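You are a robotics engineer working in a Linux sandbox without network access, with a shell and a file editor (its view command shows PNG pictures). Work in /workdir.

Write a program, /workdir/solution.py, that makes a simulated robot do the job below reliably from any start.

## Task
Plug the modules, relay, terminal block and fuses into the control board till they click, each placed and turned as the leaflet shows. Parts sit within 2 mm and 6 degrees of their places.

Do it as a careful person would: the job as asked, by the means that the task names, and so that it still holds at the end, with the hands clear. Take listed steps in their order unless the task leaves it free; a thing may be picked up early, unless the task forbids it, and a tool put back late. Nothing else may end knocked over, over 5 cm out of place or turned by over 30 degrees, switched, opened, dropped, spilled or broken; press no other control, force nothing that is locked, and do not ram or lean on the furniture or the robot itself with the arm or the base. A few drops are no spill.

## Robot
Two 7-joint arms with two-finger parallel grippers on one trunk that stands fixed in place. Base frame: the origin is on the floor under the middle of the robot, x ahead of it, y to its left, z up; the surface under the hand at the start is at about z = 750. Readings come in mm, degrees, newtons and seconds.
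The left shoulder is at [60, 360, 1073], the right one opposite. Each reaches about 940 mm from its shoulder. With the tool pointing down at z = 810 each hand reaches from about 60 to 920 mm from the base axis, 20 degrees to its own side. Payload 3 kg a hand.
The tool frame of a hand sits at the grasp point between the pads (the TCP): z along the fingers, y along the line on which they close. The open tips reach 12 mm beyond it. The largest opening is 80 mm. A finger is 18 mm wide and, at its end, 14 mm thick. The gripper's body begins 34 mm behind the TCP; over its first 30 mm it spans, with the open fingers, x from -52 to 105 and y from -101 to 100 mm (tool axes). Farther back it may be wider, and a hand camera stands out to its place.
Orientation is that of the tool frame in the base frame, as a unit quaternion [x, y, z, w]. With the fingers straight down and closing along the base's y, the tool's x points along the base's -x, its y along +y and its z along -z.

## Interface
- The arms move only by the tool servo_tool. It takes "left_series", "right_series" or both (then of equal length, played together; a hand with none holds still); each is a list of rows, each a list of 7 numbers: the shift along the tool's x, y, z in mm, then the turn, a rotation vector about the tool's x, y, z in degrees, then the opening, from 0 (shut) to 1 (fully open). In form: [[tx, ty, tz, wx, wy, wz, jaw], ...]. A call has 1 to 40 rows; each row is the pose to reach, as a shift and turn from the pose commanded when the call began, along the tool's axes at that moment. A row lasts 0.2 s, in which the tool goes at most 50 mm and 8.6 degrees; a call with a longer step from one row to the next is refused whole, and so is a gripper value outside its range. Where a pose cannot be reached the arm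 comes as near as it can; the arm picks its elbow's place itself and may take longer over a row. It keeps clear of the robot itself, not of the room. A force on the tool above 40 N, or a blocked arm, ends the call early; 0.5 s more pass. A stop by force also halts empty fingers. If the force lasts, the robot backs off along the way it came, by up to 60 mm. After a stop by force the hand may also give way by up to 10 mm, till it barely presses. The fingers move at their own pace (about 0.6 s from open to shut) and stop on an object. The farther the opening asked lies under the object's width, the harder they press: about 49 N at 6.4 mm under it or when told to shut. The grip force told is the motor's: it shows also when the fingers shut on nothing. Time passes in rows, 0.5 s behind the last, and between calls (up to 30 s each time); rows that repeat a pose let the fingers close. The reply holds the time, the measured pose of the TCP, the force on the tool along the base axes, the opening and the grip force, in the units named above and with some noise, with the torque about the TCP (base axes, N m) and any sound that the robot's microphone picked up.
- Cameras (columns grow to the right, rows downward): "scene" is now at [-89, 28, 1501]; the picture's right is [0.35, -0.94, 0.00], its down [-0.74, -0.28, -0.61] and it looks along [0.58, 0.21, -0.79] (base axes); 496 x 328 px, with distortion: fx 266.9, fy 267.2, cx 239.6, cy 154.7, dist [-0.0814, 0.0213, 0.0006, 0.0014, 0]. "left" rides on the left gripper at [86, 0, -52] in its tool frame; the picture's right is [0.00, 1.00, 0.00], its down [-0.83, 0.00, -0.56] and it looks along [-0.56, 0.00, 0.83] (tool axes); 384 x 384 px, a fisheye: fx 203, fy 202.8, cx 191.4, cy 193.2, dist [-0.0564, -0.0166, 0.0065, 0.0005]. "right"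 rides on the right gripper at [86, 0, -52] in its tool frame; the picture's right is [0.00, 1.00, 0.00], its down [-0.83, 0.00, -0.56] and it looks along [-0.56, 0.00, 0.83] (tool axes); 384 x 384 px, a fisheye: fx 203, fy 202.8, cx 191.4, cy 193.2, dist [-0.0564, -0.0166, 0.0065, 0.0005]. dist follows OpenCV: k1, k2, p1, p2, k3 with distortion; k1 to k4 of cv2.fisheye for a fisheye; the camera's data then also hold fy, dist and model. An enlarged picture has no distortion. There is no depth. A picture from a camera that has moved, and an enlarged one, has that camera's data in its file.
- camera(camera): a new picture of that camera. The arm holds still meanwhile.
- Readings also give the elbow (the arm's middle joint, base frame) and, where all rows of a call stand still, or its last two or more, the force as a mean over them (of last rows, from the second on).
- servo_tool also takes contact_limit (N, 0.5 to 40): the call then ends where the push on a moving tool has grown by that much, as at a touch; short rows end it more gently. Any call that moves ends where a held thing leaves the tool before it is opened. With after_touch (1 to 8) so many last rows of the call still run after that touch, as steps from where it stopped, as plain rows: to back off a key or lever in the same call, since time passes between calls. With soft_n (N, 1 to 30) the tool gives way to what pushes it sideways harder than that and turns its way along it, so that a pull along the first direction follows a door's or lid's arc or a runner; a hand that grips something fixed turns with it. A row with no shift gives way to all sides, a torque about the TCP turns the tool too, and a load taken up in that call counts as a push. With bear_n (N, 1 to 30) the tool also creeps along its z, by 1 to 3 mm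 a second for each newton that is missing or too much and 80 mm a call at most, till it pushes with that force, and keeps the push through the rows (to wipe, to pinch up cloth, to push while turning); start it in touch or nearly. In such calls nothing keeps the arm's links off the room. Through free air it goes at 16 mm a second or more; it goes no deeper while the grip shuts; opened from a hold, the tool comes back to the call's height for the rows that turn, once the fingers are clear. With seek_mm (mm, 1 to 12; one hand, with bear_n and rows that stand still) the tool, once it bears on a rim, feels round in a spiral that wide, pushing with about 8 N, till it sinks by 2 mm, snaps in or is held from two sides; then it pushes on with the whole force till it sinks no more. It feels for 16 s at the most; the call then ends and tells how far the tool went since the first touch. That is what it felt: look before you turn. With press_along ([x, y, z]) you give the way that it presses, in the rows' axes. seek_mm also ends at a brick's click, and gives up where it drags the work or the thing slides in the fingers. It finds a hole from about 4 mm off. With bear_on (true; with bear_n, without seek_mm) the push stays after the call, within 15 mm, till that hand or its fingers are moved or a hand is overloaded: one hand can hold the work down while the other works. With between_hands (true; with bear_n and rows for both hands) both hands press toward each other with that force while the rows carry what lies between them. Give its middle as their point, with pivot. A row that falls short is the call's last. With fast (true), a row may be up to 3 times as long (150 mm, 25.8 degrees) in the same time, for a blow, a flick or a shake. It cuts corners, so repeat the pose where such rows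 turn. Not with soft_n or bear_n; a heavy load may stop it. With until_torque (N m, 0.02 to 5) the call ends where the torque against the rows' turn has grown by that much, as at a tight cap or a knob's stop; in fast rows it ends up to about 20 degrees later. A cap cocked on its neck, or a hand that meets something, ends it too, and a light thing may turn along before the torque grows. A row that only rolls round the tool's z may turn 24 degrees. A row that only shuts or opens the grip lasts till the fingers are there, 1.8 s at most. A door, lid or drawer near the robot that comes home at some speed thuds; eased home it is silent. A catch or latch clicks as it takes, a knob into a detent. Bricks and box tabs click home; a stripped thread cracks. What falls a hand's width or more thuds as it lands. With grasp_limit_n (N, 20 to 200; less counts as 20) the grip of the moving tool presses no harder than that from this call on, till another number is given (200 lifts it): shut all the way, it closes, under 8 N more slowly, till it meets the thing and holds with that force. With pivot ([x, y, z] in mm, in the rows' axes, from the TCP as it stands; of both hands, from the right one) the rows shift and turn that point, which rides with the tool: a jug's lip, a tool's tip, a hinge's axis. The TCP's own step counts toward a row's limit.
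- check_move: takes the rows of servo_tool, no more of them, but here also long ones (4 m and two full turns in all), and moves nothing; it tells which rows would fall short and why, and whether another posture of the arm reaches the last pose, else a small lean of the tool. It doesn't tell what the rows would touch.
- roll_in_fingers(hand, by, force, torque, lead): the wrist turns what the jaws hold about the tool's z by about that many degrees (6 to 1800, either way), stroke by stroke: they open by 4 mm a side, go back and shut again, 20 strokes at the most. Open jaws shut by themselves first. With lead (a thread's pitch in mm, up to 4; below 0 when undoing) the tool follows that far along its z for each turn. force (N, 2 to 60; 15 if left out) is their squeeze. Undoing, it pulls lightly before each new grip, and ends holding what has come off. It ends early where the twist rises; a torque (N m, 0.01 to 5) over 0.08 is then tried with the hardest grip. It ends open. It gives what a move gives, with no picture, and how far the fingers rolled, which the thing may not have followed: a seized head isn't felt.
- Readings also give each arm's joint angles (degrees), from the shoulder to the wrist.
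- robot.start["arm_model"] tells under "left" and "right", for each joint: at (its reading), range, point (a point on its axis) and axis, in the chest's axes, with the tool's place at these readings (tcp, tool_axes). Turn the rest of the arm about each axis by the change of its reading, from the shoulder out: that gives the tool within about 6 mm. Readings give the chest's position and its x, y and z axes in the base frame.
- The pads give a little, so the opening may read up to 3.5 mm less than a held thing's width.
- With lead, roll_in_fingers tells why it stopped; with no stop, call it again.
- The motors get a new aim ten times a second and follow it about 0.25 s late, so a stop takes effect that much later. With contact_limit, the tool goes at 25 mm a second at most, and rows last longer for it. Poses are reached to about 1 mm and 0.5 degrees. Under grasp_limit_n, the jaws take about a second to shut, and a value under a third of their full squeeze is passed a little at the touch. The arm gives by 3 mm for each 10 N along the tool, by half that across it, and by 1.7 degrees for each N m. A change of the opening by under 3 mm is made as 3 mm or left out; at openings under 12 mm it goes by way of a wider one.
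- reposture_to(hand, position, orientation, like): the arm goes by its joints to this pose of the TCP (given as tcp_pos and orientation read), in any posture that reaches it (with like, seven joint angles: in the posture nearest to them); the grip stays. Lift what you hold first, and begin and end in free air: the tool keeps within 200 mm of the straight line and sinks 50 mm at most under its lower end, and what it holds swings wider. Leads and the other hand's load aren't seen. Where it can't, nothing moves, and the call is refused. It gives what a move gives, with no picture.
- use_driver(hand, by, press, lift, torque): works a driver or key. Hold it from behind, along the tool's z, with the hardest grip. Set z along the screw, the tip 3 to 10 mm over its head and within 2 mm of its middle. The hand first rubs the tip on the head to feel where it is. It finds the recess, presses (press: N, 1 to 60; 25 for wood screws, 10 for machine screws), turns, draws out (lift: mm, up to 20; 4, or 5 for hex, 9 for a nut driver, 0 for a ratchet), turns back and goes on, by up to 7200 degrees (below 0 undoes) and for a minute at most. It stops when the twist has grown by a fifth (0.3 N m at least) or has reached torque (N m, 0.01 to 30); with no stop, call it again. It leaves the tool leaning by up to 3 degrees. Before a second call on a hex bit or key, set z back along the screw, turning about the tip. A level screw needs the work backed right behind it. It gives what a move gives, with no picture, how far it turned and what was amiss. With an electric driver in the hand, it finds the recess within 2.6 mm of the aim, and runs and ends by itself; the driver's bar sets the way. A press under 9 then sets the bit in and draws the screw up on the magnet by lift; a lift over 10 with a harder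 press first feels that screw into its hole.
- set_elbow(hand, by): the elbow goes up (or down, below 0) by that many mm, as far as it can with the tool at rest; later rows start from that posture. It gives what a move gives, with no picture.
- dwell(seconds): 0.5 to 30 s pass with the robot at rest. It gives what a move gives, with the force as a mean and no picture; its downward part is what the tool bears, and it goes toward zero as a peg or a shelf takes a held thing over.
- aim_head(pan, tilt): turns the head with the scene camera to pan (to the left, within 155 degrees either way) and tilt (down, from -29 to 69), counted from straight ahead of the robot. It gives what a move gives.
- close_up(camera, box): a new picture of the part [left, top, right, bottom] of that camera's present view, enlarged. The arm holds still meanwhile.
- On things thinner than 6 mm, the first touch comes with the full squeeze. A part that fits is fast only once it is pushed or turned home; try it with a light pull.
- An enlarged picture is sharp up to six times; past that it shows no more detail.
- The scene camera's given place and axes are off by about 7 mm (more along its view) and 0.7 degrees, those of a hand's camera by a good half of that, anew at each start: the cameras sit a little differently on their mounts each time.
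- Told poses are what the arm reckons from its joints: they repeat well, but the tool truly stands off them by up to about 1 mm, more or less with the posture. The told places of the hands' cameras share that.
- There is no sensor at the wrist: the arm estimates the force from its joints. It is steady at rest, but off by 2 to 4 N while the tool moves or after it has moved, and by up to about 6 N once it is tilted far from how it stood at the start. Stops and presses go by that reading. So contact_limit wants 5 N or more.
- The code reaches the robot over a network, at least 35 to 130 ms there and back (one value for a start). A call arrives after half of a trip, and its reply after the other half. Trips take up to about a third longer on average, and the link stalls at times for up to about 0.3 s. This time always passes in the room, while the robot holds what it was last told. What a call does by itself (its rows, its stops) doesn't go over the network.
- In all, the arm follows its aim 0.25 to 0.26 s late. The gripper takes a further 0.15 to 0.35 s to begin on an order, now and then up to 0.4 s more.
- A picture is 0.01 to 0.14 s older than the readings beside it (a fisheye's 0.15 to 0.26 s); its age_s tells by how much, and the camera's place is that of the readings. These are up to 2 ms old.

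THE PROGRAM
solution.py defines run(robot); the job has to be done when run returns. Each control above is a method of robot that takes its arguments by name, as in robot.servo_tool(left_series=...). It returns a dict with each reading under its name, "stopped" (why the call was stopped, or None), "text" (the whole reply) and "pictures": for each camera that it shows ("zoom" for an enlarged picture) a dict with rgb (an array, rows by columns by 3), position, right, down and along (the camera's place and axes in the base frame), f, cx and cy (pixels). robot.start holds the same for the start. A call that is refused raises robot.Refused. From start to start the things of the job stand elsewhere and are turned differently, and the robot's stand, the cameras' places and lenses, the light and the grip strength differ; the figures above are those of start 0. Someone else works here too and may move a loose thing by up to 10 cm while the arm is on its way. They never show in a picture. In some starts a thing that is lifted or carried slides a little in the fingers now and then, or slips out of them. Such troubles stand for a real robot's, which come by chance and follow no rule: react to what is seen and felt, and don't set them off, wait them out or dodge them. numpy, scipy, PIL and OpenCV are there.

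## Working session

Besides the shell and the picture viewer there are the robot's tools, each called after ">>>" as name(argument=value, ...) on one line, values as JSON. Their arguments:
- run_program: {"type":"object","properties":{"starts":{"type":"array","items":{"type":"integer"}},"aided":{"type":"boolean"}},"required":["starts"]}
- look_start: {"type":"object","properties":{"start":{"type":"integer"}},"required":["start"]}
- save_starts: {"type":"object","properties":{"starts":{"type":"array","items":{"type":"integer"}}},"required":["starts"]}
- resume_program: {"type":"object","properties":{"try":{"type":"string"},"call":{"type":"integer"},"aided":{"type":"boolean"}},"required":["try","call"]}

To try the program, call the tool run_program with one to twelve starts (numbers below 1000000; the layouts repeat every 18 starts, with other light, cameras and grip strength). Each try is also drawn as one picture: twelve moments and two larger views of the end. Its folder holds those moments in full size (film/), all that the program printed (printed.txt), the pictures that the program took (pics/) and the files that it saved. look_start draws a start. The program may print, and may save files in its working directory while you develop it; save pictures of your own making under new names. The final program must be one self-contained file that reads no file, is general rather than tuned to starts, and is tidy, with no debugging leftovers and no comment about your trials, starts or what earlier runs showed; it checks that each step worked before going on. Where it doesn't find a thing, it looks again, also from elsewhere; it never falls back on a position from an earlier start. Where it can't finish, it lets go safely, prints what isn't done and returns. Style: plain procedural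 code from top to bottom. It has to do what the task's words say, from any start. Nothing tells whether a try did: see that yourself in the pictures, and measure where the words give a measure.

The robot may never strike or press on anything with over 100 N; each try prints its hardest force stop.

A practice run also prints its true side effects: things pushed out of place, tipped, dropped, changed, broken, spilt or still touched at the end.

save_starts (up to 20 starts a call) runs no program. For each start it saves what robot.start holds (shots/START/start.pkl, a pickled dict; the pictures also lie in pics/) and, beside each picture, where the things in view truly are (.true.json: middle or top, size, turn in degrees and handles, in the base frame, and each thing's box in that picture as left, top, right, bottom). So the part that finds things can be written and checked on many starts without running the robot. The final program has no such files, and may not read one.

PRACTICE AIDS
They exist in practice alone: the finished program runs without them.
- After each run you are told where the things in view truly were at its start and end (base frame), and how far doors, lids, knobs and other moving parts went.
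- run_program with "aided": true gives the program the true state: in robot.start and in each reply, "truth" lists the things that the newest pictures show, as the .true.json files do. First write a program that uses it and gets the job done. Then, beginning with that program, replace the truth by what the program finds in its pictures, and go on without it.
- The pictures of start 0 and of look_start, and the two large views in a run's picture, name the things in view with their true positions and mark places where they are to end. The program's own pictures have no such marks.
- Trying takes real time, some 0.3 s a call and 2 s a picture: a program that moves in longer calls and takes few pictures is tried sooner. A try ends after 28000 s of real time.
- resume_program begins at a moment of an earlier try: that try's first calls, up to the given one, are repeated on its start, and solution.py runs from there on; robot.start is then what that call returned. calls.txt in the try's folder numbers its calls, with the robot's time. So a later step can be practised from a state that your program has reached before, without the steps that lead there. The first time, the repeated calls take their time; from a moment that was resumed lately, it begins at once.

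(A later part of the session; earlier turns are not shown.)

```bash
cd /workdir && cat src/10_head.py src/20_models.py src/30_vision.py
```

```text
import itertools

import cv2
import numpy as np
from scipy.optimize import least_squares
from scipy.spatial.transform import Rotation

EX, EY, EZ = np.eye(3)


def unit(v):
    return v / np.linalg.norm(v, axis=-1, keepdims=True)


def frame(turn=(0, 0, 0), shift=(0, 0, 0)):
    """A 4 x 4 pose from a rotation vector in degrees and a shift in mm."""
    pose = np.eye(4)
    pose[:3, :3] = Rotation.from_rotvec(np.array(turn, float), degrees=True).as_matrix()
    pose[:3, 3] = shift
    return pose


def posed(axes, place):
    """A pose from its x, y and z axes and its origin."""
    return frame(Rotation.from_matrix(np.array(axes, float).T).as_rotvec(degrees=True), place)


def turn_of(pose):
    return Rotation.from_matrix(pose[:3, :3]).as_rotvec(degrees=True)


def inverse(pose):
    return np.linalg.inv(pose)


def carry(pose, points):
    return np.asarray(points, float) @ pose[:3, :3].T + pose[:3, 3]


def nudged(pose, step):
    """The pose shifted by step[:3] and turned about its own origin by step[3:], both in outer axes."""
    new = frame(step[3:]) @ pose
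    new[:3, 3] = pose[:3, 3] + step[:3]
    return new


def apart(a, b):
    """The step that nudges pose b into pose a."""
    return np.r_[a[:3, 3] - b[:3, 3], turn_of(a @ inverse(b))]
# Red, green and blue of each stuff in a white-balanced picture, and how far its hue and its log brightness stray.
COLOURS = {
    'mat': (66, 90, 111, 0.030, 0.70), 'black': (48, 47, 48, 0.035, 0.45), 'steel': (175, 173, 168, 0.030, 0.40),
    'cream': (195, 183, 155, 0.030, 0.40), 'wood': (175, 148, 95, 0.035, 0.50), 'gold': (175, 140, 60, 0.060, 0.55),
    'red': (190, 45, 40, 0.075, 0.60), 'orange': (200, 115, 40, 0.060, 0.60), 'green': (45, 130, 58, 0.070, 0.65),
    'purple': (100, 48, 145, 0.065, 0.70), 'blue': (42, 85, 175, 0.045, 0.55), 'navy': (48, 78, 145, 0.040, 0.55),
}
STUFF = {name: k for k, name in enumerate(COLOURS)}
COLOUR_TABLE = np.array(list(COLOURS.values()), np.float32)
BACKGROUND = STUFF['mat']
PITCH = 2.54


def make_model(blocks, spacing):
    """A model from blocks (stuff, middle, size, bevel), with points along the blocks' edges."""
    points, runs, faces, owner = [], [], [], []
    for n, (_, middle, size, bevel) in enumerate(blocks):
        half = np.array(size) / 2
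        for k, si, sj in itertools.product(range(3), (-1, 1), (-1, 1)):
            run, a, b = np.eye(3)[k], si * np.eye(3)[k - 1], sj * np.eye(3)[k - 2]
            corner = middle + (a + b) * half
            lines = [(corner - b * bevel, a, unit(a + b)), (corner - a * bevel, b, unit(a + b))]
            count = int(2 * (half[k] - bevel) / spacing)
            for start, one, other in lines if bevel else [(corner, a, b)]:
                for t in (2 * np.arange(count) + 1 - count) / max(count, 1):
                    points.append(start + run * t * (half[k] - bevel))
                    runs.append(run)
                    faces.append((one, other))
                    owner.append(n)
    middles, sizes = (np.array([block[k] for block in blocks], float) for k in (1, 2))
    low, high = middles - sizes / 2, middles + sizes / 2
    return dict(points=np.array(points), runs=np.array(runs), faces=np.array(faces), owner=np.array(owner),
                low=low, high=high, middle=(low.min(0) + high.max(0)) / 2,
                radius=np.linalg.norm(high.max(0) - low.min(0)) / 2,
                stuff=np.array([STUFF[block[0]] for block in blocks]))


def hand_boxes(gap, margin=0.0):
    """The fingers, the gripper's body and its camera as boxes in the tool frame."""
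    boxes = [((-21, -104, -100), (21, 104, -34)), ((-52, -16, -88), (-20, 16, -46))]
    for side in (-1, 1):
        for wide, inner, outer, back, front in ((9, 0, 14, -7, 12), (10, 8, 20, -15, -7), (11, 9, 28, -34, -15)):
            ys = sorted((side * (gap / 2 + inner), side * (gap / 2 + outer)))
            boxes.append(((-wide, ys[0], back), (wide, ys[1], front)))
    boxes = np.array(boxes, float)
    return boxes[:, 0] - margin, boxes[:, 1] + margin


def board_blocks():
    """The control board: x to its right, y to its back, z up from the middle of its top face."""
    sockets = [('black', (-46, -21 + y), (40.6, 5.25)) for y in (-7.62, 7.62)]
    for x in (-57, -19, 19, 57):
        sockets += [('red', (x - 6.35, 30), (5.25, 22.8)), ('black', (x + 6.35, 30), (5.25, 22.8))]
    sockets += [('cream', (19, -6), (24.05, 10.05)), ('cream', (19, -36), (24.05, 10.05)),
                ('cream', (51.9, -6), (5.25, 12.65)), ('cream', (64.1, -6), (5.25, 7.55)),
                ('green', (58, -38), (24.45, 12.05))]
    return ([(stuff, (*middle, SOCKET_TOP / 2), (*size, SOCKET_TOP), 0) for stuff, middle, size in sockets]
            + [('black', (0, 0, -0.8), (170, 110, 1.6), 0), ('wood', (0, 0, -13.5), (200, 124, 9), 0)])


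def pin_row(x, count, top, along_x=False):
    places = [(x, y) for y in (np.arange(count) - (count - 1) / 2) * PITCH]
    return [('gold', (*place[::-1 if along_x else 1], (top - 6) / 2), (0.64, 0.64, top + 6), 0) for place in places]


# A part's frame has the board's axes when it is plugged in, and its origin where it then meets its socket.
def processor_blocks():
    return ([('navy', (0, 0, 3.35), (44.9, 18.2, 1.6), 0), ('steel', (-17, 0, 7.35), (14.1, 12.1, 6.4), 0.6),
             ('black', (5, 0, 4.75), (10, 10, 1.2), 0), ('steel', (16.5, 0, 5.15), (5, 6, 2), 0.4)]
            + [('black', (0, y, 1.27), (38.1, 2.54, 2.54), 0) for y in (-7.62, 7.62)]
            + pin_row(-7.62, 15, 4.95, True) + pin_row(7.62, 15, 4.95, True))


def driver_blocks(stuff):
    return ([(stuff, (0, 0, 3.35), (15.24, 20.32, 1.6), 0), (stuff, (0, 2.2, 5.5), (11, 14.1, 2.75), 0),
             ('red', (-6.35, 0, 1.27), (2.54, 20.32, 2.54), 0), ('black', (6.35, 0, 1.27), (2.54, 20.32, 2.54), 0),
             ('steel', (0, -7.4, 5.2), (3, 3, 2.1), 0.4)]
            + [(stuff, (x, 2.2, 11.5), (1, 14.1, 9.2), 0) for x in (-5, -2.5, 0, 2.5, 5)]
            + pin_row(-6.35, 8, 4.95) + pin_row(6.35, 8, 4.95))


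def relay_blocks():
    return ([('orange', (0, 0, 7.7), (19, 15.5, 15.4), 0.6), ('black', (-6.8, 0, 15.4), (3, 13, 0.1), 0)]
            + pin_row(-6.1, 4, 0) + pin_row(6.1, 2, 0))


def terminal_blocks():
    ways = np.arange(-3, 4, 2) * PITCH
    return ([('green', (0, 0, 6.25), (21, 13.3, 12.5), 0.6), ('green', (0, 0, -3.3), (20, 7.9, 8.6), 0.6)]
            + [('steel', (x, -1.9, 12.5), (2.9, 2.9, 0.2), 0) for x in ways]
            + [('black', (x, -6.65, 5), (3, 0.2, 3), 0) for x in ways])


def fuse_blocks(stuff):
    return ([(stuff, (0, 0, 5.8), (18.3, 4.5, 11.6), 0.5), (stuff, (0, 0, 11.55), (19.1, 5.4, 1.9), 0.4)]
            + [('steel', (x, 0, -3.25), (5.2, 0.65, 6.5), 0) for x in (-4.62, 4.62)])


SOCKET_TOP = 8.45
BOARD = make_model(board_blocks(), 1.5)
MODELS = {name: make_model(blocks, 0.7) for name, blocks in {
    'processor': processor_blocks(), 'purple driver': driver_blocks('purple'), 'green driver': driver_blocks('green'),
    'relay': relay_blocks(), 'terminal block': terminal_blocks(), 'red fuse': fuse_blocks('red'),
    'blue fuse': fuse_blocks('blue')}.items()}
# The leaflet's steps: each part with its socket on the board.
STEPS = [('processor', -46, -21), ('purple driver', -57, 30), ('purple driver', -19, 30), ('purple driver', 19, 30),
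         ('green driver', 57, 30), ('relay', 58, -6), ('terminal block', 58, -38), ('red fuse', 19, -6),
         ('blue fuse', 19, -36)]
def project(view, points):
    local = carry(view['inward'], points)
    return local[..., :2] / np.maximum(local[..., 2:], 1.0) * view['f'] + view['centre']


def rays(view, pixels):
    flat = (np.asarray(pixels, float) - view['centre']) / view['f']
    return unit(np.concatenate([flat, np.ones(flat.shape[:-1] + (1,))], -1) @ view['pose'][:3, :3].T)


def placed(view, pose):
    return dict(view, pose=pose, inward=inverse(pose))


def cast(eye, ways, low, high):
    """Distance along each ray to each axis-parallel box, infinite where it misses."""
    slow = (1 / np.where(np.abs(ways) < 1e-7, 1e-7, ways)).astype(np.float32)
    near, far = np.float32(0), np.float32(np.inf)
    for k in range(3):
        a = slow[:, k, None] * (low[:, k] - eye[k]).astype(np.float32)
        b = slow[:, k, None] * (high[:, k] - eye[k]).astype(np.float32)
        near, far = np.maximum(near, np.minimum(a, b)), np.minimum(far, np.maximum(a, b))
    return np.where(far > near, near, np.inf)


def screen_distance(view, ways):
    """How far each ray gets before it meets something known to stand in the view."""
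    reach = np.full(len(ways), np.inf)
    for pose, low, high in view['screens']:
        eye = carry(inverse(pose), view['pose'][:3, 3])
        reach = np.minimum(reach, cast(eye, ways @ pose[:3, :3], low, high).min(1))
    return reach


def stuff_along(model, pose, view, ways):
    """The model's stuff that each ray meets first, or BACKGROUND, and the distance to it."""
    eye = carry(inverse(pose), view['pose'][:3, 3])
    reach = cast(eye, ways @ pose[:3, :3], model['low'], model['high'])
    first = reach.min(1)
    return np.where(np.isfinite(first), model['stuff'][reach.argmin(1)], BACKGROUND), first


def misfit(colours, stuff):
    """How badly white-balanced colours suit a stuff, from 0 to 4."""
    total = colours.sum(-1) + 3
    like = COLOUR_TABLE[stuff]
    spread = like[..., 3] + 5 / total
    hue = (((colours + 1) / total[..., None] - like[..., :3] / like[..., :3].sum(-1, keepdims=True)) ** 2).sum(-1)
    light = np.log(total / like[..., :3].sum(-1)) / like[..., 4]
    cost = np.minimum(0.5 * hue / spread ** 2 + 0.5 * light ** 2, 4)
    return np.where(stuff == BACKGROUND, np.minimum(cost, 2), cost)


def sample(view, pixels):
    grid = pixels.astype(np.float32)
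    return cv2.remap(view['image'], grid[..., 0], grid[..., 1], cv2.INTER_LINEAR, borderMode=cv2.BORDER_REPLICATE)


def inside(view, pixels, margin=3):
    return ((pixels > margin) & (pixels < np.array(view['image'].shape[1::-1]) - 1 - margin)).all(-1)


def seen_edges(model, pose, view):
    """The model's edge points that the view should show: pixel, outward normal, stuff on both sides, and
    how each moves along its normal when the pose is nudged."""
    camera = view['pose'][:3, 3]
    eye = carry(inverse(pose), camera)
    toward = eye - model['points']
    facing = (np.einsum('nk,nfk->nf', toward, model['faces']) > 0).sum(1)
    world = carry(pose, model['points'])
    pixels = project(view, world)
    pick = np.nonzero((facing > 0) & inside(view, pixels))[0]
    length = np.linalg.norm(toward[pick], axis=1)
    reach = cast(eye, -toward[pick] / length[:, None], model['low'], model['high'])
    reach[np.arange(len(pick)), model['owner'][pick]] = np.inf
    clear = np.minimum(reach.min(1, initial=np.inf), screen_distance(view, unit(world[pick] - camera)))
    pick = pick[clear > length - 0.1]
    world, pixels = world[pick], pixels[pick]
    along = unit(project(view, world + 0.1 * model['runs'][pick] @ pose[:3, :3].T) - pixels + 1e-9)
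    normal = along[:, ::-1] * [1, -1]
    outward = project(view, world + 0.1 * model['faces'][pick].sum(1) @ pose[:3, :3].T) - pixels
    normal *= np.where((outward * normal).sum(1) < 0, -1, 1)[:, None]
    slope = np.stack([((project(view, world + 0.1 * e) - pixels) * normal).sum(1) * 10 for e in (EX, EY, EZ)], 1)
    own = model['stuff'][model['owner'][pick]]
    beyond = stuff_along(model, pose, view, rays(view, pixels + 1.5 * normal))[0]
    outline = facing[pick] == 1
    return dict(pick=pick, pixels=pixels, normal=normal, own=own, beyond=np.where(outline, beyond, own),
                outline=outline, slope=np.c_[slope, np.radians(np.cross(world - pose[:3, 3], slope))])


def edge_profiles(view, edges, steps):
    tangent = edges['normal'][:, ::-1] * [1, -1]
    line = edges['pixels'][:, None] + edges['normal'][:, None] * steps[:, None]
    return sum(sample(view, line + k * tangent[:, None]) for k in (-1.5, 0, 1.5)) / 3


def border_strength(view, edges, steps):
    """Along each edge point's normal, how much each place looks like the border between its two stuffs (0 to 1)."""
    colours = edge_profiles(view, edges, steps)
    lean = np.clip(misfit(colours, edges['beyond'][:, None]) - misfit(colours, edges['own'][:, None]), -1.5, 1.5)
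    kernel = np.array([[1, 1, 1, 0, -1, -1, -1]], np.float32) / 9
    return np.maximum(cv2.filter2D(lean.astype(np.float32), -1, kernel, borderType=cv2.BORDER_REPLICATE), 0)


def best_peaks(strength, steps, reach):
    """For each row the offset and height of its best peak, near ones preferred."""
    middle = strength[:, 1:-1]
    peaks = (middle >= strength[:, 2:]) & (middle > strength[:, :-2]) & (np.abs(steps[1:-1]) <= reach)
    peaks &= (strength[:, 2:] > 0) & (strength[:, :-2] > 0)
    worth = np.where(peaks, np.sqrt(middle) * np.exp(-0.5 * (steps[1:-1] / reach) ** 2), 0)
    rows, k = np.arange(len(worth)), worth.argmax(1) + 1
    a, b, c = strength[rows, k - 1], strength[rows, k], strength[rows, k + 1]
    offset = steps[k] + (steps[1] - steps[0]) * np.clip(0.5 * (a - c) / np.minimum(a - 2 * b + c, -1e-6), -1, 1)
    return offset, np.where(worth.max(1) > 0, b, 0)


def edge_offsets(model, pose, view, reach, sharp):
    """Finds the model's edges within reach (mm) of where the pose puts them: by colour, or by contrast if sharp.
    Gives the edges, their offsets in pixels, their weights and the reach in pixels."""
    edges = seen_edges(model, pose, view)
    usable = ((edges['own'] != edges['beyond']) | sharp) & ((edges['own'] != STUFF['gold']) | (reach < PITCH / 3))
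    edges = {key: value[usable] for key, value in edges.items()}
    reach = max(reach * view['f'] / np.linalg.norm(pose[:3, 3] - view['pose'][:3, 3]), 1.5)
    if not len(edges['pick']):
        return edges, np.zeros(0), np.zeros(0), reach
    if sharp:
        steps = np.arange(-reach - 2, reach + 2.1, 0.5)
        colours = edge_profiles(view, edges, steps)
        contrast = np.linalg.norm(colours[:, 2:] - colours[:, :-2], axis=2)
        rise = cv2.filter2D(misfit(colours, edges['own'][:, None]), -1, np.array([[-1, -1, -1, 0, 1, 1, 1]]) / 3)
        contrast[(rise[:, 1:-1] < -0.4) & (edges['own'] != edges['beyond'])[:, None]] = 0
        offset, height = best_peaks(contrast, steps[1:-1], reach)
        weight = np.clip((height - 3) / 12, 0, 1) * np.where(edges['outline'], 1, 0.3)
    else:
        stride = max(reach / 10, 0.7)
        steps = np.arange(-reach - 4 * stride, reach + 4.1 * stride, stride)
        offset, weight = best_peaks(border_strength(view, edges, steps), steps, reach)
    return edges, offset, weight, reach


def align(model, pose, views, reaches, sharp=False, doubt=None, prior=None):
    """Moves the pose till the model's edges lie on those of the views. doubt is the 6 x 6 covariance of the prior
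    pose. Gives the pose, the share of edges that agree and the information that the views hold about the pose."""
    stiff = np.linalg.inv(np.diag([20.0] * 3 + [30.0] * 3) ** 2 if doubt is None else doubt)
    prior = pose if prior is None else prior
    agreed, known = 0.0, np.zeros((6, 6))
    for reach in reaches:
        found = [edge_offsets(model, pose, view, reach, sharp) for view in views]
        slope = np.concatenate([f[0]['slope'] / f[3] for f in found])
        offset = np.concatenate([f[1] / f[3] for f in found])
        weight = np.concatenate([f[2] for f in found])
        if weight.sum() < 5:
            return pose, 0.0, np.zeros((6, 6))
        step = np.zeros(6)
        for width in (1.0, 0.6, 0.4, 0.3, 0.25):
            trust = weight / (1 + ((offset - slope @ step) / width) ** 2) ** 2
            known = slope.T * trust @ slope
            step = np.linalg.solve(known + stiff, slope.T @ (trust * offset) + stiff @ apart(prior, pose))
        pose = nudged(pose, step)
        counted = np.concatenate([(f[0]['own'] != f[0]['beyond']) | (f[0]['own'] == BACKGROUND) for f in found])
        agreed = ((weight > 0.2) & (np.abs(offset - slope @ step) < 0.5))[counted].sum() / max(counted.sum(), 1)
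    return pose, agreed, known
```

```bash
cd /workdir && cat src/35_search.py src/40_robot.py src/42_arm.py
```

```text
def resting_turns(step):
    """Every way to lie on one of six sides, at headings a step apart."""
    sides = [(0, 0, 0), (180, 0, 0), (90, 0, 0), (-90, 0, 0), (0, 90, 0), (0, -90, 0)]
    return [frame((0, 0, heading)) @ frame(side) for side in sides for heading in range(0, 360, step)]


def grid_round(view, point, radius, count):
    """A square grid of pixels that covers a ball round the point, and its mesh in mm."""
    ticks = np.linspace(-radius, radius, count)
    offset = point - view['pose'][:3, 3]
    across = unit(np.cross(view['pose'][:3, 1], offset))
    places = point + ticks[None, :, None] * across + ticks[:, None, None] * np.cross(unit(offset), across)
    return project(view, places), places, ticks[1] - ticks[0]


def evidence_maps(view, pixels):
    """For each pixel and stuff, how much better that stuff explains its colour than what would lie there anyway."""
    ways = rays(view, pixels.reshape(-1, 2))
    colours = sample(view, pixels).reshape(-1, 3)
    costs = misfit(colours[:, None], np.arange(len(STUFF)))
    plain = costs[:, BACKGROUND]
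    for model, pose in view['backdrop']:
        plain = np.minimum(plain, costs[np.arange(len(costs)), stuff_along(model, pose, view, ways)[0]])
    gain = np.clip(plain[:, None] - costs, -2, 2)
    gain[:, BACKGROUND] = 0
    gain[~inside(view, pixels.reshape(-1, 2), 0)] = 0
    return ways, gain, screen_distance(view, ways)


def evidence(model, pose, views):
    """How well the colours in the views bear the pose out, in square mm a view."""
    total = 0.0
    for view in views:
        pixels, _, mesh = grid_round(view, carry(pose, model['middle']), model['radius'], 90)
        ways, gain, screened = evidence_maps(view, pixels)
        stuff, distance = stuff_along(model, pose, view, ways)
        total += gain[np.arange(len(gain)), stuff][distance < screened].sum() * mesh ** 2
    return total / len(views)


def nearest_point(eyes, ways, guess, pull=1e-3):
    """The point nearest to all the rays, drawn lightly toward the guess."""
    across = np.eye(3) - ways[:, :, None] * ways[:, None, :]
    return np.linalg.solve(across.sum(0) + pull * np.eye(3), np.einsum('nij,nj->i', across, eyes) + pull * guess)


def rough_poses(model, point, views):
    """Resting poses near the point, the likeliest first."""
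    count, grids, found = 44, [], []
    for view in views:
        pixels, places, mesh = grid_round(view, point, model['radius'] + 3, count)
        ways, gain, screened = evidence_maps(view, pixels)
        gain[screened < np.linalg.norm(point - view['pose'][:3, 3])] = 0
        gain = gain.reshape(count, count, -1).astype(np.float32)
        grids.append((ways, cv2.copyMakeBorder(gain, 5, 5, 5, 5, cv2.BORDER_CONSTANT, value=0), places, mesh))
    eyes = np.array([view['pose'][:3, 3] for view in views])
    for pose in resting_turns(15):
        pose[:3, 3] = point - carry(pose, model['middle'])
        score, spots = 0.0, []
        for view, (ways, gain, places, mesh) in zip(views, grids):
            drawn = stuff_along(model, pose, view, ways)[0].reshape(count, count)
            match = sum(cv2.matchTemplate(gain[..., k].copy(), (drawn == k).astype(np.float32), cv2.TM_CCORR)
                        for k in set(model['stuff']))
            row, column = np.array(np.unravel_index(match.argmax(), match.shape)) - 5
            spots.append(point + row * (places[1, 0] - places[0, 0]) + column * (places[0, 1] - places[0, 0]))
            score += match.max() * mesh ** 2
        shift = nearest_point(eyes, unit(np.array(spots) - eyes), point, 0.01) - point
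        found.append((score, nudged(pose, np.r_[shift, 0, 0, 0])))
    return [pose for _, pose in sorted(found, key=lambda item: -item[0])]


def best_pose(model, point, views, tries=8):
    """The pose near the point that suits the views best, its evidence and the share of edges that agree."""
    tried, results = [], []
    for pose in rough_poses(model, point, views):
        if all(np.linalg.norm(apart(pose, other)[3:]) > 35 for other in tried):
            tried.append(pose)
            pose = align(model, pose, views, (3, 2.5, 2, 1.5, 1.2, 1))[0]
            pose, agreed, _ = align(model, pose, views, (0.8, 0.6), sharp=True)
            results.append((pose, evidence(model, pose, views), agreed))
            if len(tried) == tries:
                break
    return max(results, key=lambda result: result[1] * (1 + result[2]))
live = {}
hands = {'left': dict(side=1, jaw=80.0), 'right': dict(side=-1, jaw=80.0)}


def act(control, **arguments):
    """Calls a control of the robot and keeps its readings."""
    live['now'] = getattr(live['robot'], control)(**arguments)
    return live['now']


def tool(hand):
    pose = frame(shift=live['now'][hand + '_tcp_pos'])
    pose[:3, :3] = Rotation.from_quat(live['now'][hand + '_orientation']).as_matrix()
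    return pose


def gap(hand):
    return live['now'][hand + '_finger_gap']


def downward(heading, place=(0, 0, 0), lean=(0, 0, 0)):
    """The tool pointing down at a heading, then leaned by a rotation vector."""
    return frame(lean, place) @ frame((0, 0, heading)) @ frame((0, 180, 0))


def lean_and_heading(hand, pose):
    """The arguments of downward for a pose, with the heading counted within the wrist's range."""
    axis = np.cross(-EZ, pose[:3, 2])
    lean = unit(axis + 1e-12) * np.degrees(np.arctan2(np.linalg.norm(axis), -pose[2, 2]))
    closing = (frame(-lean) @ pose)[:3, 1]
    reach = pose[:3, 3] - 200 * pose[:3, 2] - hands[hand]['shoulder']
    middle = np.degrees(np.arctan2(reach[1], reach[0])) - 45 * hands[hand]['side']
    return np.r_[lean, (np.degrees(np.arctan2(-closing[0], closing[1])) - middle + 180) % 360 - 180 + middle]


def between(hand, start, end, stride=35.0):
    """The poses on the direct way from start to end, a row's step apart."""
    a, b = (np.r_[pose[:3, 3], lean_and_heading(hand, pose)] for pose in (start, end))
    count = int(max(np.linalg.norm((b - a)[:3]) / stride, np.linalg.norm((b - a)[3:]) * 5 / stride)) + 1
    return [downward(c[6], c[:3], c[3:6]) for c in np.linspace(a, b, count + 1)[1:]]


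def rows_for(hand, poses):
    back = inverse(tool(hand))
    return [[*map(float, (back @ pose)[:3, 3]), *map(float, turn_of(back @ pose)), hands[hand]['jaw'] / 80]
            for pose in poses]


def glide(hand, target, stride=35.0, **options):
    """Goes straight to the target and comes to rest; tells whether it got there."""
    for _ in range(6):
        poses = between(hand, tool(hand), target, stride)
        reply = act('servo_tool', **{hand + '_series': rows_for(hand, (poses + [target])[:20])}, **options)
        if reply['stopped'] or len(poses) < 20:
            break
    miss = apart(target, tool(hand))
    return not reply['stopped'] and np.linalg.norm(miss[:3]) < 5 and np.linalg.norm(miss[3:]) < 3


def set_jaw(hand, opening, **options):
    hands[hand]['jaw'] = opening
    act('servo_tool', **{hand + '_series': [[0, 0, 0, 0, 0, 0, opening / 80]] * 3}, **options)


def told_camera(picture):
    return posed([picture['right'], picture['down'], picture['along']], picture['position'])


def camera(hand):
    return tool(hand) @ hands[hand]['mount'] @ hands[hand]['fix']


def look(hand, point, radius):
    """An enlarged view from that hand's camera of a ball round the point."""
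    lens, local = hands[hand]['lens'], carry(inverse(camera(hand)), point)
    off = np.arctan2(np.linalg.norm(local[:2]), local[2])
    bent = off * (1 + sum(k * off ** (2 * n + 2) for n, k in enumerate(lens['dist'])))
    half = int(np.clip(lens['f'] * np.arctan2(radius, np.linalg.norm(local)), 32, 140))
    spot = np.array([lens['cx'], lens['cy']]) + lens['f'] * bent * unit(local[:2] + 1e-9)
    left, top = np.clip(spot - half, 0, np.array(lens['rgb'].shape[1::-1]) - 2 * half).astype(int).tolist()
    zoom = live['robot'].close_up(camera=hand, box=[left, top, left + 2 * half, top + 2 * half])['pictures']['zoom']
    told = told_camera(zoom)
    at = told @ inverse(hands[hand]['mount'])
    other = 'left' if hand == 'right' else 'right'
    view = dict(image=zoom['rgb'].astype(np.float32) * hands[hand]['gain'], f=zoom['f'], tool=at, backdrop=[],
                centre=np.array([zoom['cx'], zoom['cy']]),
                screens=[(at, *hand_boxes(gap(hand), 0.5)), (tool(other), *hand_boxes(gap(other), 1.5))])
    return placed(view, told @ hands[hand]['fix'])


def set_up(robot):
    live.update(robot=robot, now=robot.start)
    for hand, kit in hands.items():
        lens = robot.start['pictures'][hand]
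        kit.update(lens=lens, mount=inverse(tool(hand)) @ told_camera(lens), fix=np.eye(4), gain=np.ones(3, np.float32))
        model = robot.start['arm_model'][hand]
        chest = posed(robot.start['chest axes'], robot.start['chest position'])
        kit.update(model=model, chest=chest, tip=posed(model['tool_axes'], model['tcp']),
                   shoulder=carry(chest, model['point'][0]))
def links_at(hand, angles):
    """The points and axes of the arm's joints at these angles, and the tool's pose."""
    model = hands[hand]['model']
    pose, points, axes = hands[hand]['chest'], [], []
    for at, point, axis, angle in zip(model['at'], np.array(model['point']), unit(np.array(model['axis'])), angles):
        points.append(carry(pose, point))
        axes.append(pose[:3, :3] @ axis)
        joint = np.eye(4)
        joint[:3, :3] = cv2.Rodrigues(axis * np.radians(angle - at))[0]
        joint[:3, 3] = point - joint[:3, :3] @ point
        pose = pose @ joint
    return np.array(points), np.array(axes), pose @ hands[hand]['tip']


def posture_for(hand, pose, swivel):
    """The joint angles, with the third at swivel, that reach the pose well within their ranges, or None."""
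    side, free = hands[hand]['side'], [0, 1, 3, 4, 5, 6]
    reach = pose[:3, 3] - 200 * pose[:3, 2] - hands[hand]['shoulder']
    bearing = np.degrees(np.arctan2(reach[1], reach[0]))
    angles = np.array([-side * bearing - 0.8 * swivel, 15, swivel, 125, 0, 50,
                       side * (lean_and_heading(hand, pose)[3] - bearing)])
    for _ in range(25):
        points, axes, at = links_at(hand, angles)
        miss = apart(pose, at)
        if np.abs(miss).max() < 0.05:
            low, high = np.array(hands[hand]['model']['range']).T
            return angles if (np.minimum(angles - low, high - angles) > 4).all() and angles[3] > 42 else None
        slope = np.c_[np.radians(np.cross(axes, at[:3, 3] - points)), axes][free].T
        step = np.linalg.solve(slope.T @ slope + 0.01 * np.eye(6), slope.T @ miss)
        angles[free] += step * min(1, 25 / np.abs(step).max())
    return None


def swing_to(hand, angles):
    pose = links_at(hand, angles)[2]
    return act('reposture_to', hand=hand, position=pose[:3, 3].tolist(), like=angles.tolist(),
               orientation=Rotation.from_matrix(pose[:3, :3]).as_quat().tolist())
```

```bash
cd /workdir && cat src/45_calib.py src/50_room.py; cat tmp/build.sh tmp/t_log.py tmp/t_common.py tmp/dev.py
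```

```text
FINGER_LINES = [((8.8, 9.41, -4.3), (8.8, 9.41, 7)), ((8.8, 14.27, -4.3), (8.8, 14.27, 7)),
                ((7.7, 8.12, -5.32), (-7.7, 8.12, -5.32)), ((-8.8, 8.66, -6.32), (-10.2, 14.6, -17.32)),
                ((8.8, 16.28, -6.32), (10.2, 23.0, -18.32)), ((8.8, 8.66, -6.32), (10.2, 14.6, -17.32)),
                ((7.8, 10.5, 10.93), (7.8, 12.5, 10.93)), ((7.8, 2, 10.93), (7.8, 9, 10.93)),
                ((-8.8, 2, -5.32), (-8.8, 7.5, -5.32)), ((8.8, 1.5, -5.32), (8.8, 7.5, -5.32))]


def finger_model(opening):
    """The lines of both fingers that the hand's own camera sees, in the tool frame."""
    ends = np.concatenate([(np.array(FINGER_LINES) + [0, opening / 2, 0]) * [1, side, 1] for side in (-1, 1)])
    points = np.concatenate([np.linspace(a, b, 14) for a, b in ends])
    runs = np.repeat(unit(ends[:, 1] - ends[:, 0]), 14, axis=0)
    return dict(points=points, runs=runs, faces=np.tile([EX, -EX + 0.1 * EY + 0.1 * EZ], (len(points), 1, 1)),
                owner=np.zeros(len(points), int), low=np.zeros((1, 3)), high=np.zeros((1, 3)),
                stuff=np.array([BACKGROUND]))


def contrast_at(model, pose, view, shifts, blur):
    """For each shift of the pose, the mean contrast across the model's edges."""
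    edges = seen_edges(model, pose, view)
    grey = cv2.GaussianBlur(np.log(view['image'].sum(2) + 30), (0, 0), blur)
    slopes = dict(view, image=np.dstack([cv2.Sobel(grey, -1, 1, 0), cv2.Sobel(grey, -1, 0, 1)]) * blur)
    pixels = project(view, carry(pose, model['points'][edges['pick']]) + shifts[:, None])
    across = np.abs((sample(slopes, pixels) * edges['normal']).sum(-1))
    return (np.sqrt(across) * inside(view, pixels)).mean(1)


def fit_fingers(views, opening):
    """Where the views show the fingers to be, and the share of their edges that agree."""
    model, pose = finger_model(opening), views[0]['tool']
    ahead = unit(pose[:3, 3] - views[0]['pose'][:3, 3])
    axes = np.array([pose[:3, 1], np.cross(ahead, pose[:3, 1]), ahead])
    for spans, blur in (((8, 12, 14), 4.0), ((1.5, 1.5, 3), 1.5)):
        shifts = np.array(list(itertools.product(*(np.linspace(-span, span, 25) for span in spans)))) @ axes
        score = sum(contrast_at(model, pose, view, shifts, blur) for view in views)
        pose = nudged(pose, np.r_[shifts[score.argmax()], 0, 0, 0])
    doubt = np.diag([5.0] * 3 + [0.5] * 3) ** 2
    return align(model, pose, views, (0.8, 0.6, 0.5, 0.3, 0.25), sharp=True, doubt=doubt)[:2]


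def calibrate(hand):
    """Finds how the camera truly sits on the hand from its own fingers; tells whether that worked."""
    views = [dict(look(hand, carry(tool(hand), (0, side * (gap(hand) / 2 + 10), -4)), 26), screens=[]) for side in (-1, 1)]
    seen, agreed = fit_fingers(views, gap(hand))
    if agreed > 0.6:
        hands[hand]['fix'] = inverse(hands[hand]['mount']) @ inverse(seen) @ views[0]['pose']
    return agreed > 0.6
def mat_gain(colours):
    """The gains that give the mat, which most of these colours show, its proper colour."""
    proper, gain = COLOUR_TABLE[BACKGROUND, :3], np.ones(3)
    for tolerance in (0.08, 0.05, 0.03):
        balanced = colours * gain + 1
        like = np.linalg.norm(balanced / balanced.sum(1, keepdims=True) - proper / proper.sum(), axis=1) < tolerance
        if like.sum() > 50:
            gain = proper / np.median(colours[like], axis=0)
    return gain.astype(np.float32)


def floor_grid(pose, xs, ys):
    """The points of a grid in the pose's x-y plane, rows along y and columns along x."""
    return carry(pose, np.dstack([*np.meshgrid(xs, ys), np.zeros((len(ys), len(xs)))]))


def flat_search(model, view, height, middle, span, mesh, headings):
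    """The level pose at that height, within span of the middle, where the view best shows the model on the mat."""
    ticks, size = np.arange(-span, span + 1, mesh), int(model['radius'] / mesh) + 4
    places = floor_grid(frame(shift=(*middle[:2], height)), ticks, ticks)
    pixels = project(view, places)
    costs = misfit(sample(view, pixels)[:, :, None], np.arange(len(STUFF))).astype(np.float32)
    costs[~inside(view, pixels)] = 1.5
    own = floor_grid(np.eye(4), *[np.arange(-size, size + 1) * mesh] * 2)
    best = (np.inf, None)
    for heading in headings:
        local = carry(frame((0, 0, -heading)), own)
        over = ((local[:, :, None, :2] > model['low'][:, :2]) & (local[:, :, None, :2] < model['high'][:, :2])).all(-1)
        drawn = np.where(over.any(-1), model['stuff'][np.where(over, model['high'][:, 2], -99).argmax(-1)], BACKGROUND)
        near = (np.abs(local - model['middle'])[..., :2] < model['high'][:, :2].max(0) + 16).all(-1)
        masks = {k: ((drawn == k) & near).astype(np.float32) for k in set(drawn.flat)}
        cost = sum(cv2.matchTemplate(costs[..., k].copy(), mask / np.sqrt(mask.sum()), cv2.TM_CCORR)
                   for k, mask in masks.items()) / sum(np.sqrt(mask.sum()) for mask in masks.values())
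        row, column = np.unravel_index(cost.argmin(), cost.shape)
        if cost.min() < best[0]:
            best = (cost.min(), frame((0, 0, heading), places[row + size, column + size]))
    return best[1], best[0]
#!/bin/bash
# usage: build.sh [extra files appended]
cd /workdir
python3 - "$@" <<'P'
import glob,sys
parts=[open(f).read().strip('\n') for f in sorted(glob.glob('src/[0-9]*.py'))+sys.argv[1:]]
open('solution.py','w').write('\n\n\n'.join(parts)+'\n')
P
python3 -m py_compile solution.py && wc -l solution.py
import pickle, time
LOG = []
_look = look
def look(hand, point, radius):
    v = _look(hand, point, radius)
    LOG.append(dict(hand=hand, tag=live.get('tag'), raw=np.round(v['image'] / hands[hand]['gain']).astype(np.uint8), gain=hands[hand]['gain'], f=v['f'], centre=v['centre'],
                    tool=v['tool'], mount=hands[hand]['mount'], fix=hands[hand]['fix'], screens=v['screens'], gap=gap(hand), point=np.array(point), clock=live['now']['clock']))
    return v
def save(**extra):
    pickle.dump(dict(log=LOG, **extra), open('log.pkl', 'wb'))
np.set_printoptions(precision=2, suppress=True, linewidth=170)
NAMES={'processor':'processor module','purple driver':'purple driver module','green driver':'green driver module','relay':'orange relay','terminal block':'terminal block','red fuse':'red blade fuse','blue fuse':'blue blade fuse'}
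TXT=[]
_act=act
def act(control, **kw):
    r=_act(control,**kw); TXT.append((live.get('tag'),control,{k:v for k,v in kw.items() if 'series' not in k},r['text'])); return r
def refit(model,pose,views,mm,deg,reaches=(3,2.5,2,1.5,1.2,1)):
    doubt=np.diag([mm]*3+[deg]*3)**2
    p=align(model,pose,views,reaches,doubt=doubt)[0]
    return align(model,p,views,(.8,.6,.4,.3),True,doubt=doubt,prior=pose)[:2]
def start_up(robot):
    set_up(robot)
    v = look('left', (550, 340, 752), 400)
    hands['left']['gain'] = mat_gain(v['image'].reshape(-1, 3)); v['image'] *= hands['left']['gain']
    board, cost = flat_search(BOARD, v, 770, (600, 340), 400, 4, range(0, 360, 5))
    c = board[:3, 3]
    glide('right', downward(0, (380, c[1] - 480, 1030)))
    glide('left', downward(0, (max(c[0] - 60, 420), c[1], 900), (0, 25, 0)))
    live['tag']='finger'
    print('cal', calibrate('left'), apart(hands['left']['fix'], np.eye(4)))
    glide('left', downward(0, (c[0]+20, c[1], 900)))
    live['tag']='board'
    v=look('left',c,110)
    board=align(BOARD,board,[v],(8,6,5,4,3,2,1.5),doubt=np.diag([10,10,5,.5,.5,5])**2)[0]; board,a,_=align(BOARD,board,[v],(1.5,1,.7),True)
    print('board',board[:3,3],turn_of(board),a)
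    return board
def locate(hand,name,P):
    V=[]
    live['tag']='locate '+name
    for dy in(-35,35):
        glide(hand,downward(0,(max(P[0]+30,360),P[1]+dy,860))); V.append(look(hand,P,30))
    pose,ev,a=best_pose(MODELS[name],np.array(P,float),V); print(name,pose[:3,3],pose[2,:3],round(ev),round(a,2))
    return pose
def force(hand): return np.array(live['now'][hand+'_wrist_force'])
def heard(): return ' | '.join(l for l in live['now']['text'].split('\n') if not any(k in l for k in('tcp_pos','orientation','joint','elbow','chest','head pan','right_','ft_torque')))
import glob,pickle,sys,os
os.environ['OMP_NUM_THREADS']='1';os.environ['OPENBLAS_NUM_THREADS']='1'
sys.path.insert(0,'/workdir/tmp')
for _f in sorted(glob.glob('/workdir/src/[0-9]*.py')): exec(compile(open(_f).read(),_f,'exec'))
from mont import mont
np.set_printoptions(precision=2,suppress=True,linewidth=170)
def oldview(l,he=np.zeros(6),wb=(1,1,1)):
    p=l['pic']; cam=np.eye(4); cam[:3,:3]=Rotation.from_matrix(np.c_[p['right'],p['down'],p['along']]).as_matrix(); cam[:3,3]=p['position']
    tool=np.eye(4); tool[:3,:3]=l['pose'][1]; tool[:3,3]=l['pose'][0]
    v=dict(image=p['rgb'].astype(np.float32)*np.array(wb,np.float32),f=p['f'],centre=np.array([p['cx'],p['cy']]),screens=[(tool,*hand_boxes(l.get('gap',80),3))],told=cam,tool=tool,backdrop=[])
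    return placed(v,cam@frame(he[3:],he[:3]))
def draw(model,pose,view,s=2,gam=0.8,im=None):
    if im is None: im=cv2.resize((255*np.clip(view['image'][...,::-1]/255.,0,1)**gam).astype(np.uint8),None,fx=s,fy=s,interpolation=cv2.INTER_CUBIC)
    if model is None: return im
    e=seen_edges(model,pose,view)
    for (u,v),q in zip(e['pixels'],e['outline']): cv2.circle(im,(int(((u+.5)*s-.5)*16),int(((v+.5)*s-.5)*16)),12,(0,255,255) if q else (255,255,0),-1,cv2.LINE_AA,4)
    return im
def fit_dims(blocks,p,free,items,spacing,reaches,sharp=True,prior=1.0,verbose=True):
    """items: list of [pose, [views]]; each item's pose is free"""
    p=dict(p); p0=dict(p)
    for reach in reaches:
        m=make_model(blocks(p),spacing); D=[]
        for k in free:
            d=None
            for e in (1e-4,-1e-4):
                m2=make_model(blocks(dict(p,**{k:p[k]+e})),spacing)
                if m2['points'].shape==m['points'].shape: d=(m2['points']-m['points'])/e; break
            D.append(d if d is not None else np.zeros_like(m['points']))
        D=np.array(D); A=[];b=[];W=[]
        for n,(pose,views) in enumerate(items):
            for v in views:
                e,off,w,r=edge_offsets(m,pose,v,reach,sharp)
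                J=np.zeros((len(off),len(free)+6*len(items))); J[:,len(free)+6*n:len(free)+6*n+6]=e['slope']
                J[:,:len(free)]=np.einsum('knj,nj->nk',D[:,e['pick']]@pose[:3,:3].T,e['slope'][:,:3])
                A.append(J/r);b.append(off/r);W.append(w)
        A=np.concatenate(A);b=np.concatenate(b);W=np.concatenate(W); x=np.zeros(A.shape[1])
        lam=np.r_[np.full(len(free),1/prior**2),np.full(6*len(items),1/25)]
        x0=np.r_[[p0[k]-p[k] for k in free],np.zeros(6*len(items))]
        for width in(1,.6,.4,.3,.25):
            t=W/(1+((b-A@x)/width)**2)**2
            x=np.linalg.solve(A.T*t@A+np.diag(lam),A.T@(t*b)+lam*x0)
        for k,d in zip(free,x): p[k]+=d
        for n,it in enumerate(items): it[0]=nudged(it[0],x[len(free)+6*n:len(free)+6*n+6])
        if verbose: print(reach,'agree %.2f'%((W>.2)&(abs(b-A@x)<.5)).mean(),end='; ')
    print({k:round(float(v),2) for k,v in p.items()})
    return p

def load(folder):
    d=pickle.load(open(folder+'/log.pkl','rb')); d['views']=[]
    fix={l['hand']:l['fix'] for l in d['log']}; gain={l['hand']:l['gain'] for l in d['log']}
    for l in d['log']:
        v=dict(l,image=l['raw'].astype(np.float32)*gain[l['hand']],backdrop=[])
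        d['views'].append(placed(v,l['tool']@l['mount']@fix[l['hand']]))
    return d
def tagged(d,start): return [v for v in d['views'] if (v['tag'] or '').startswith(start)]
```

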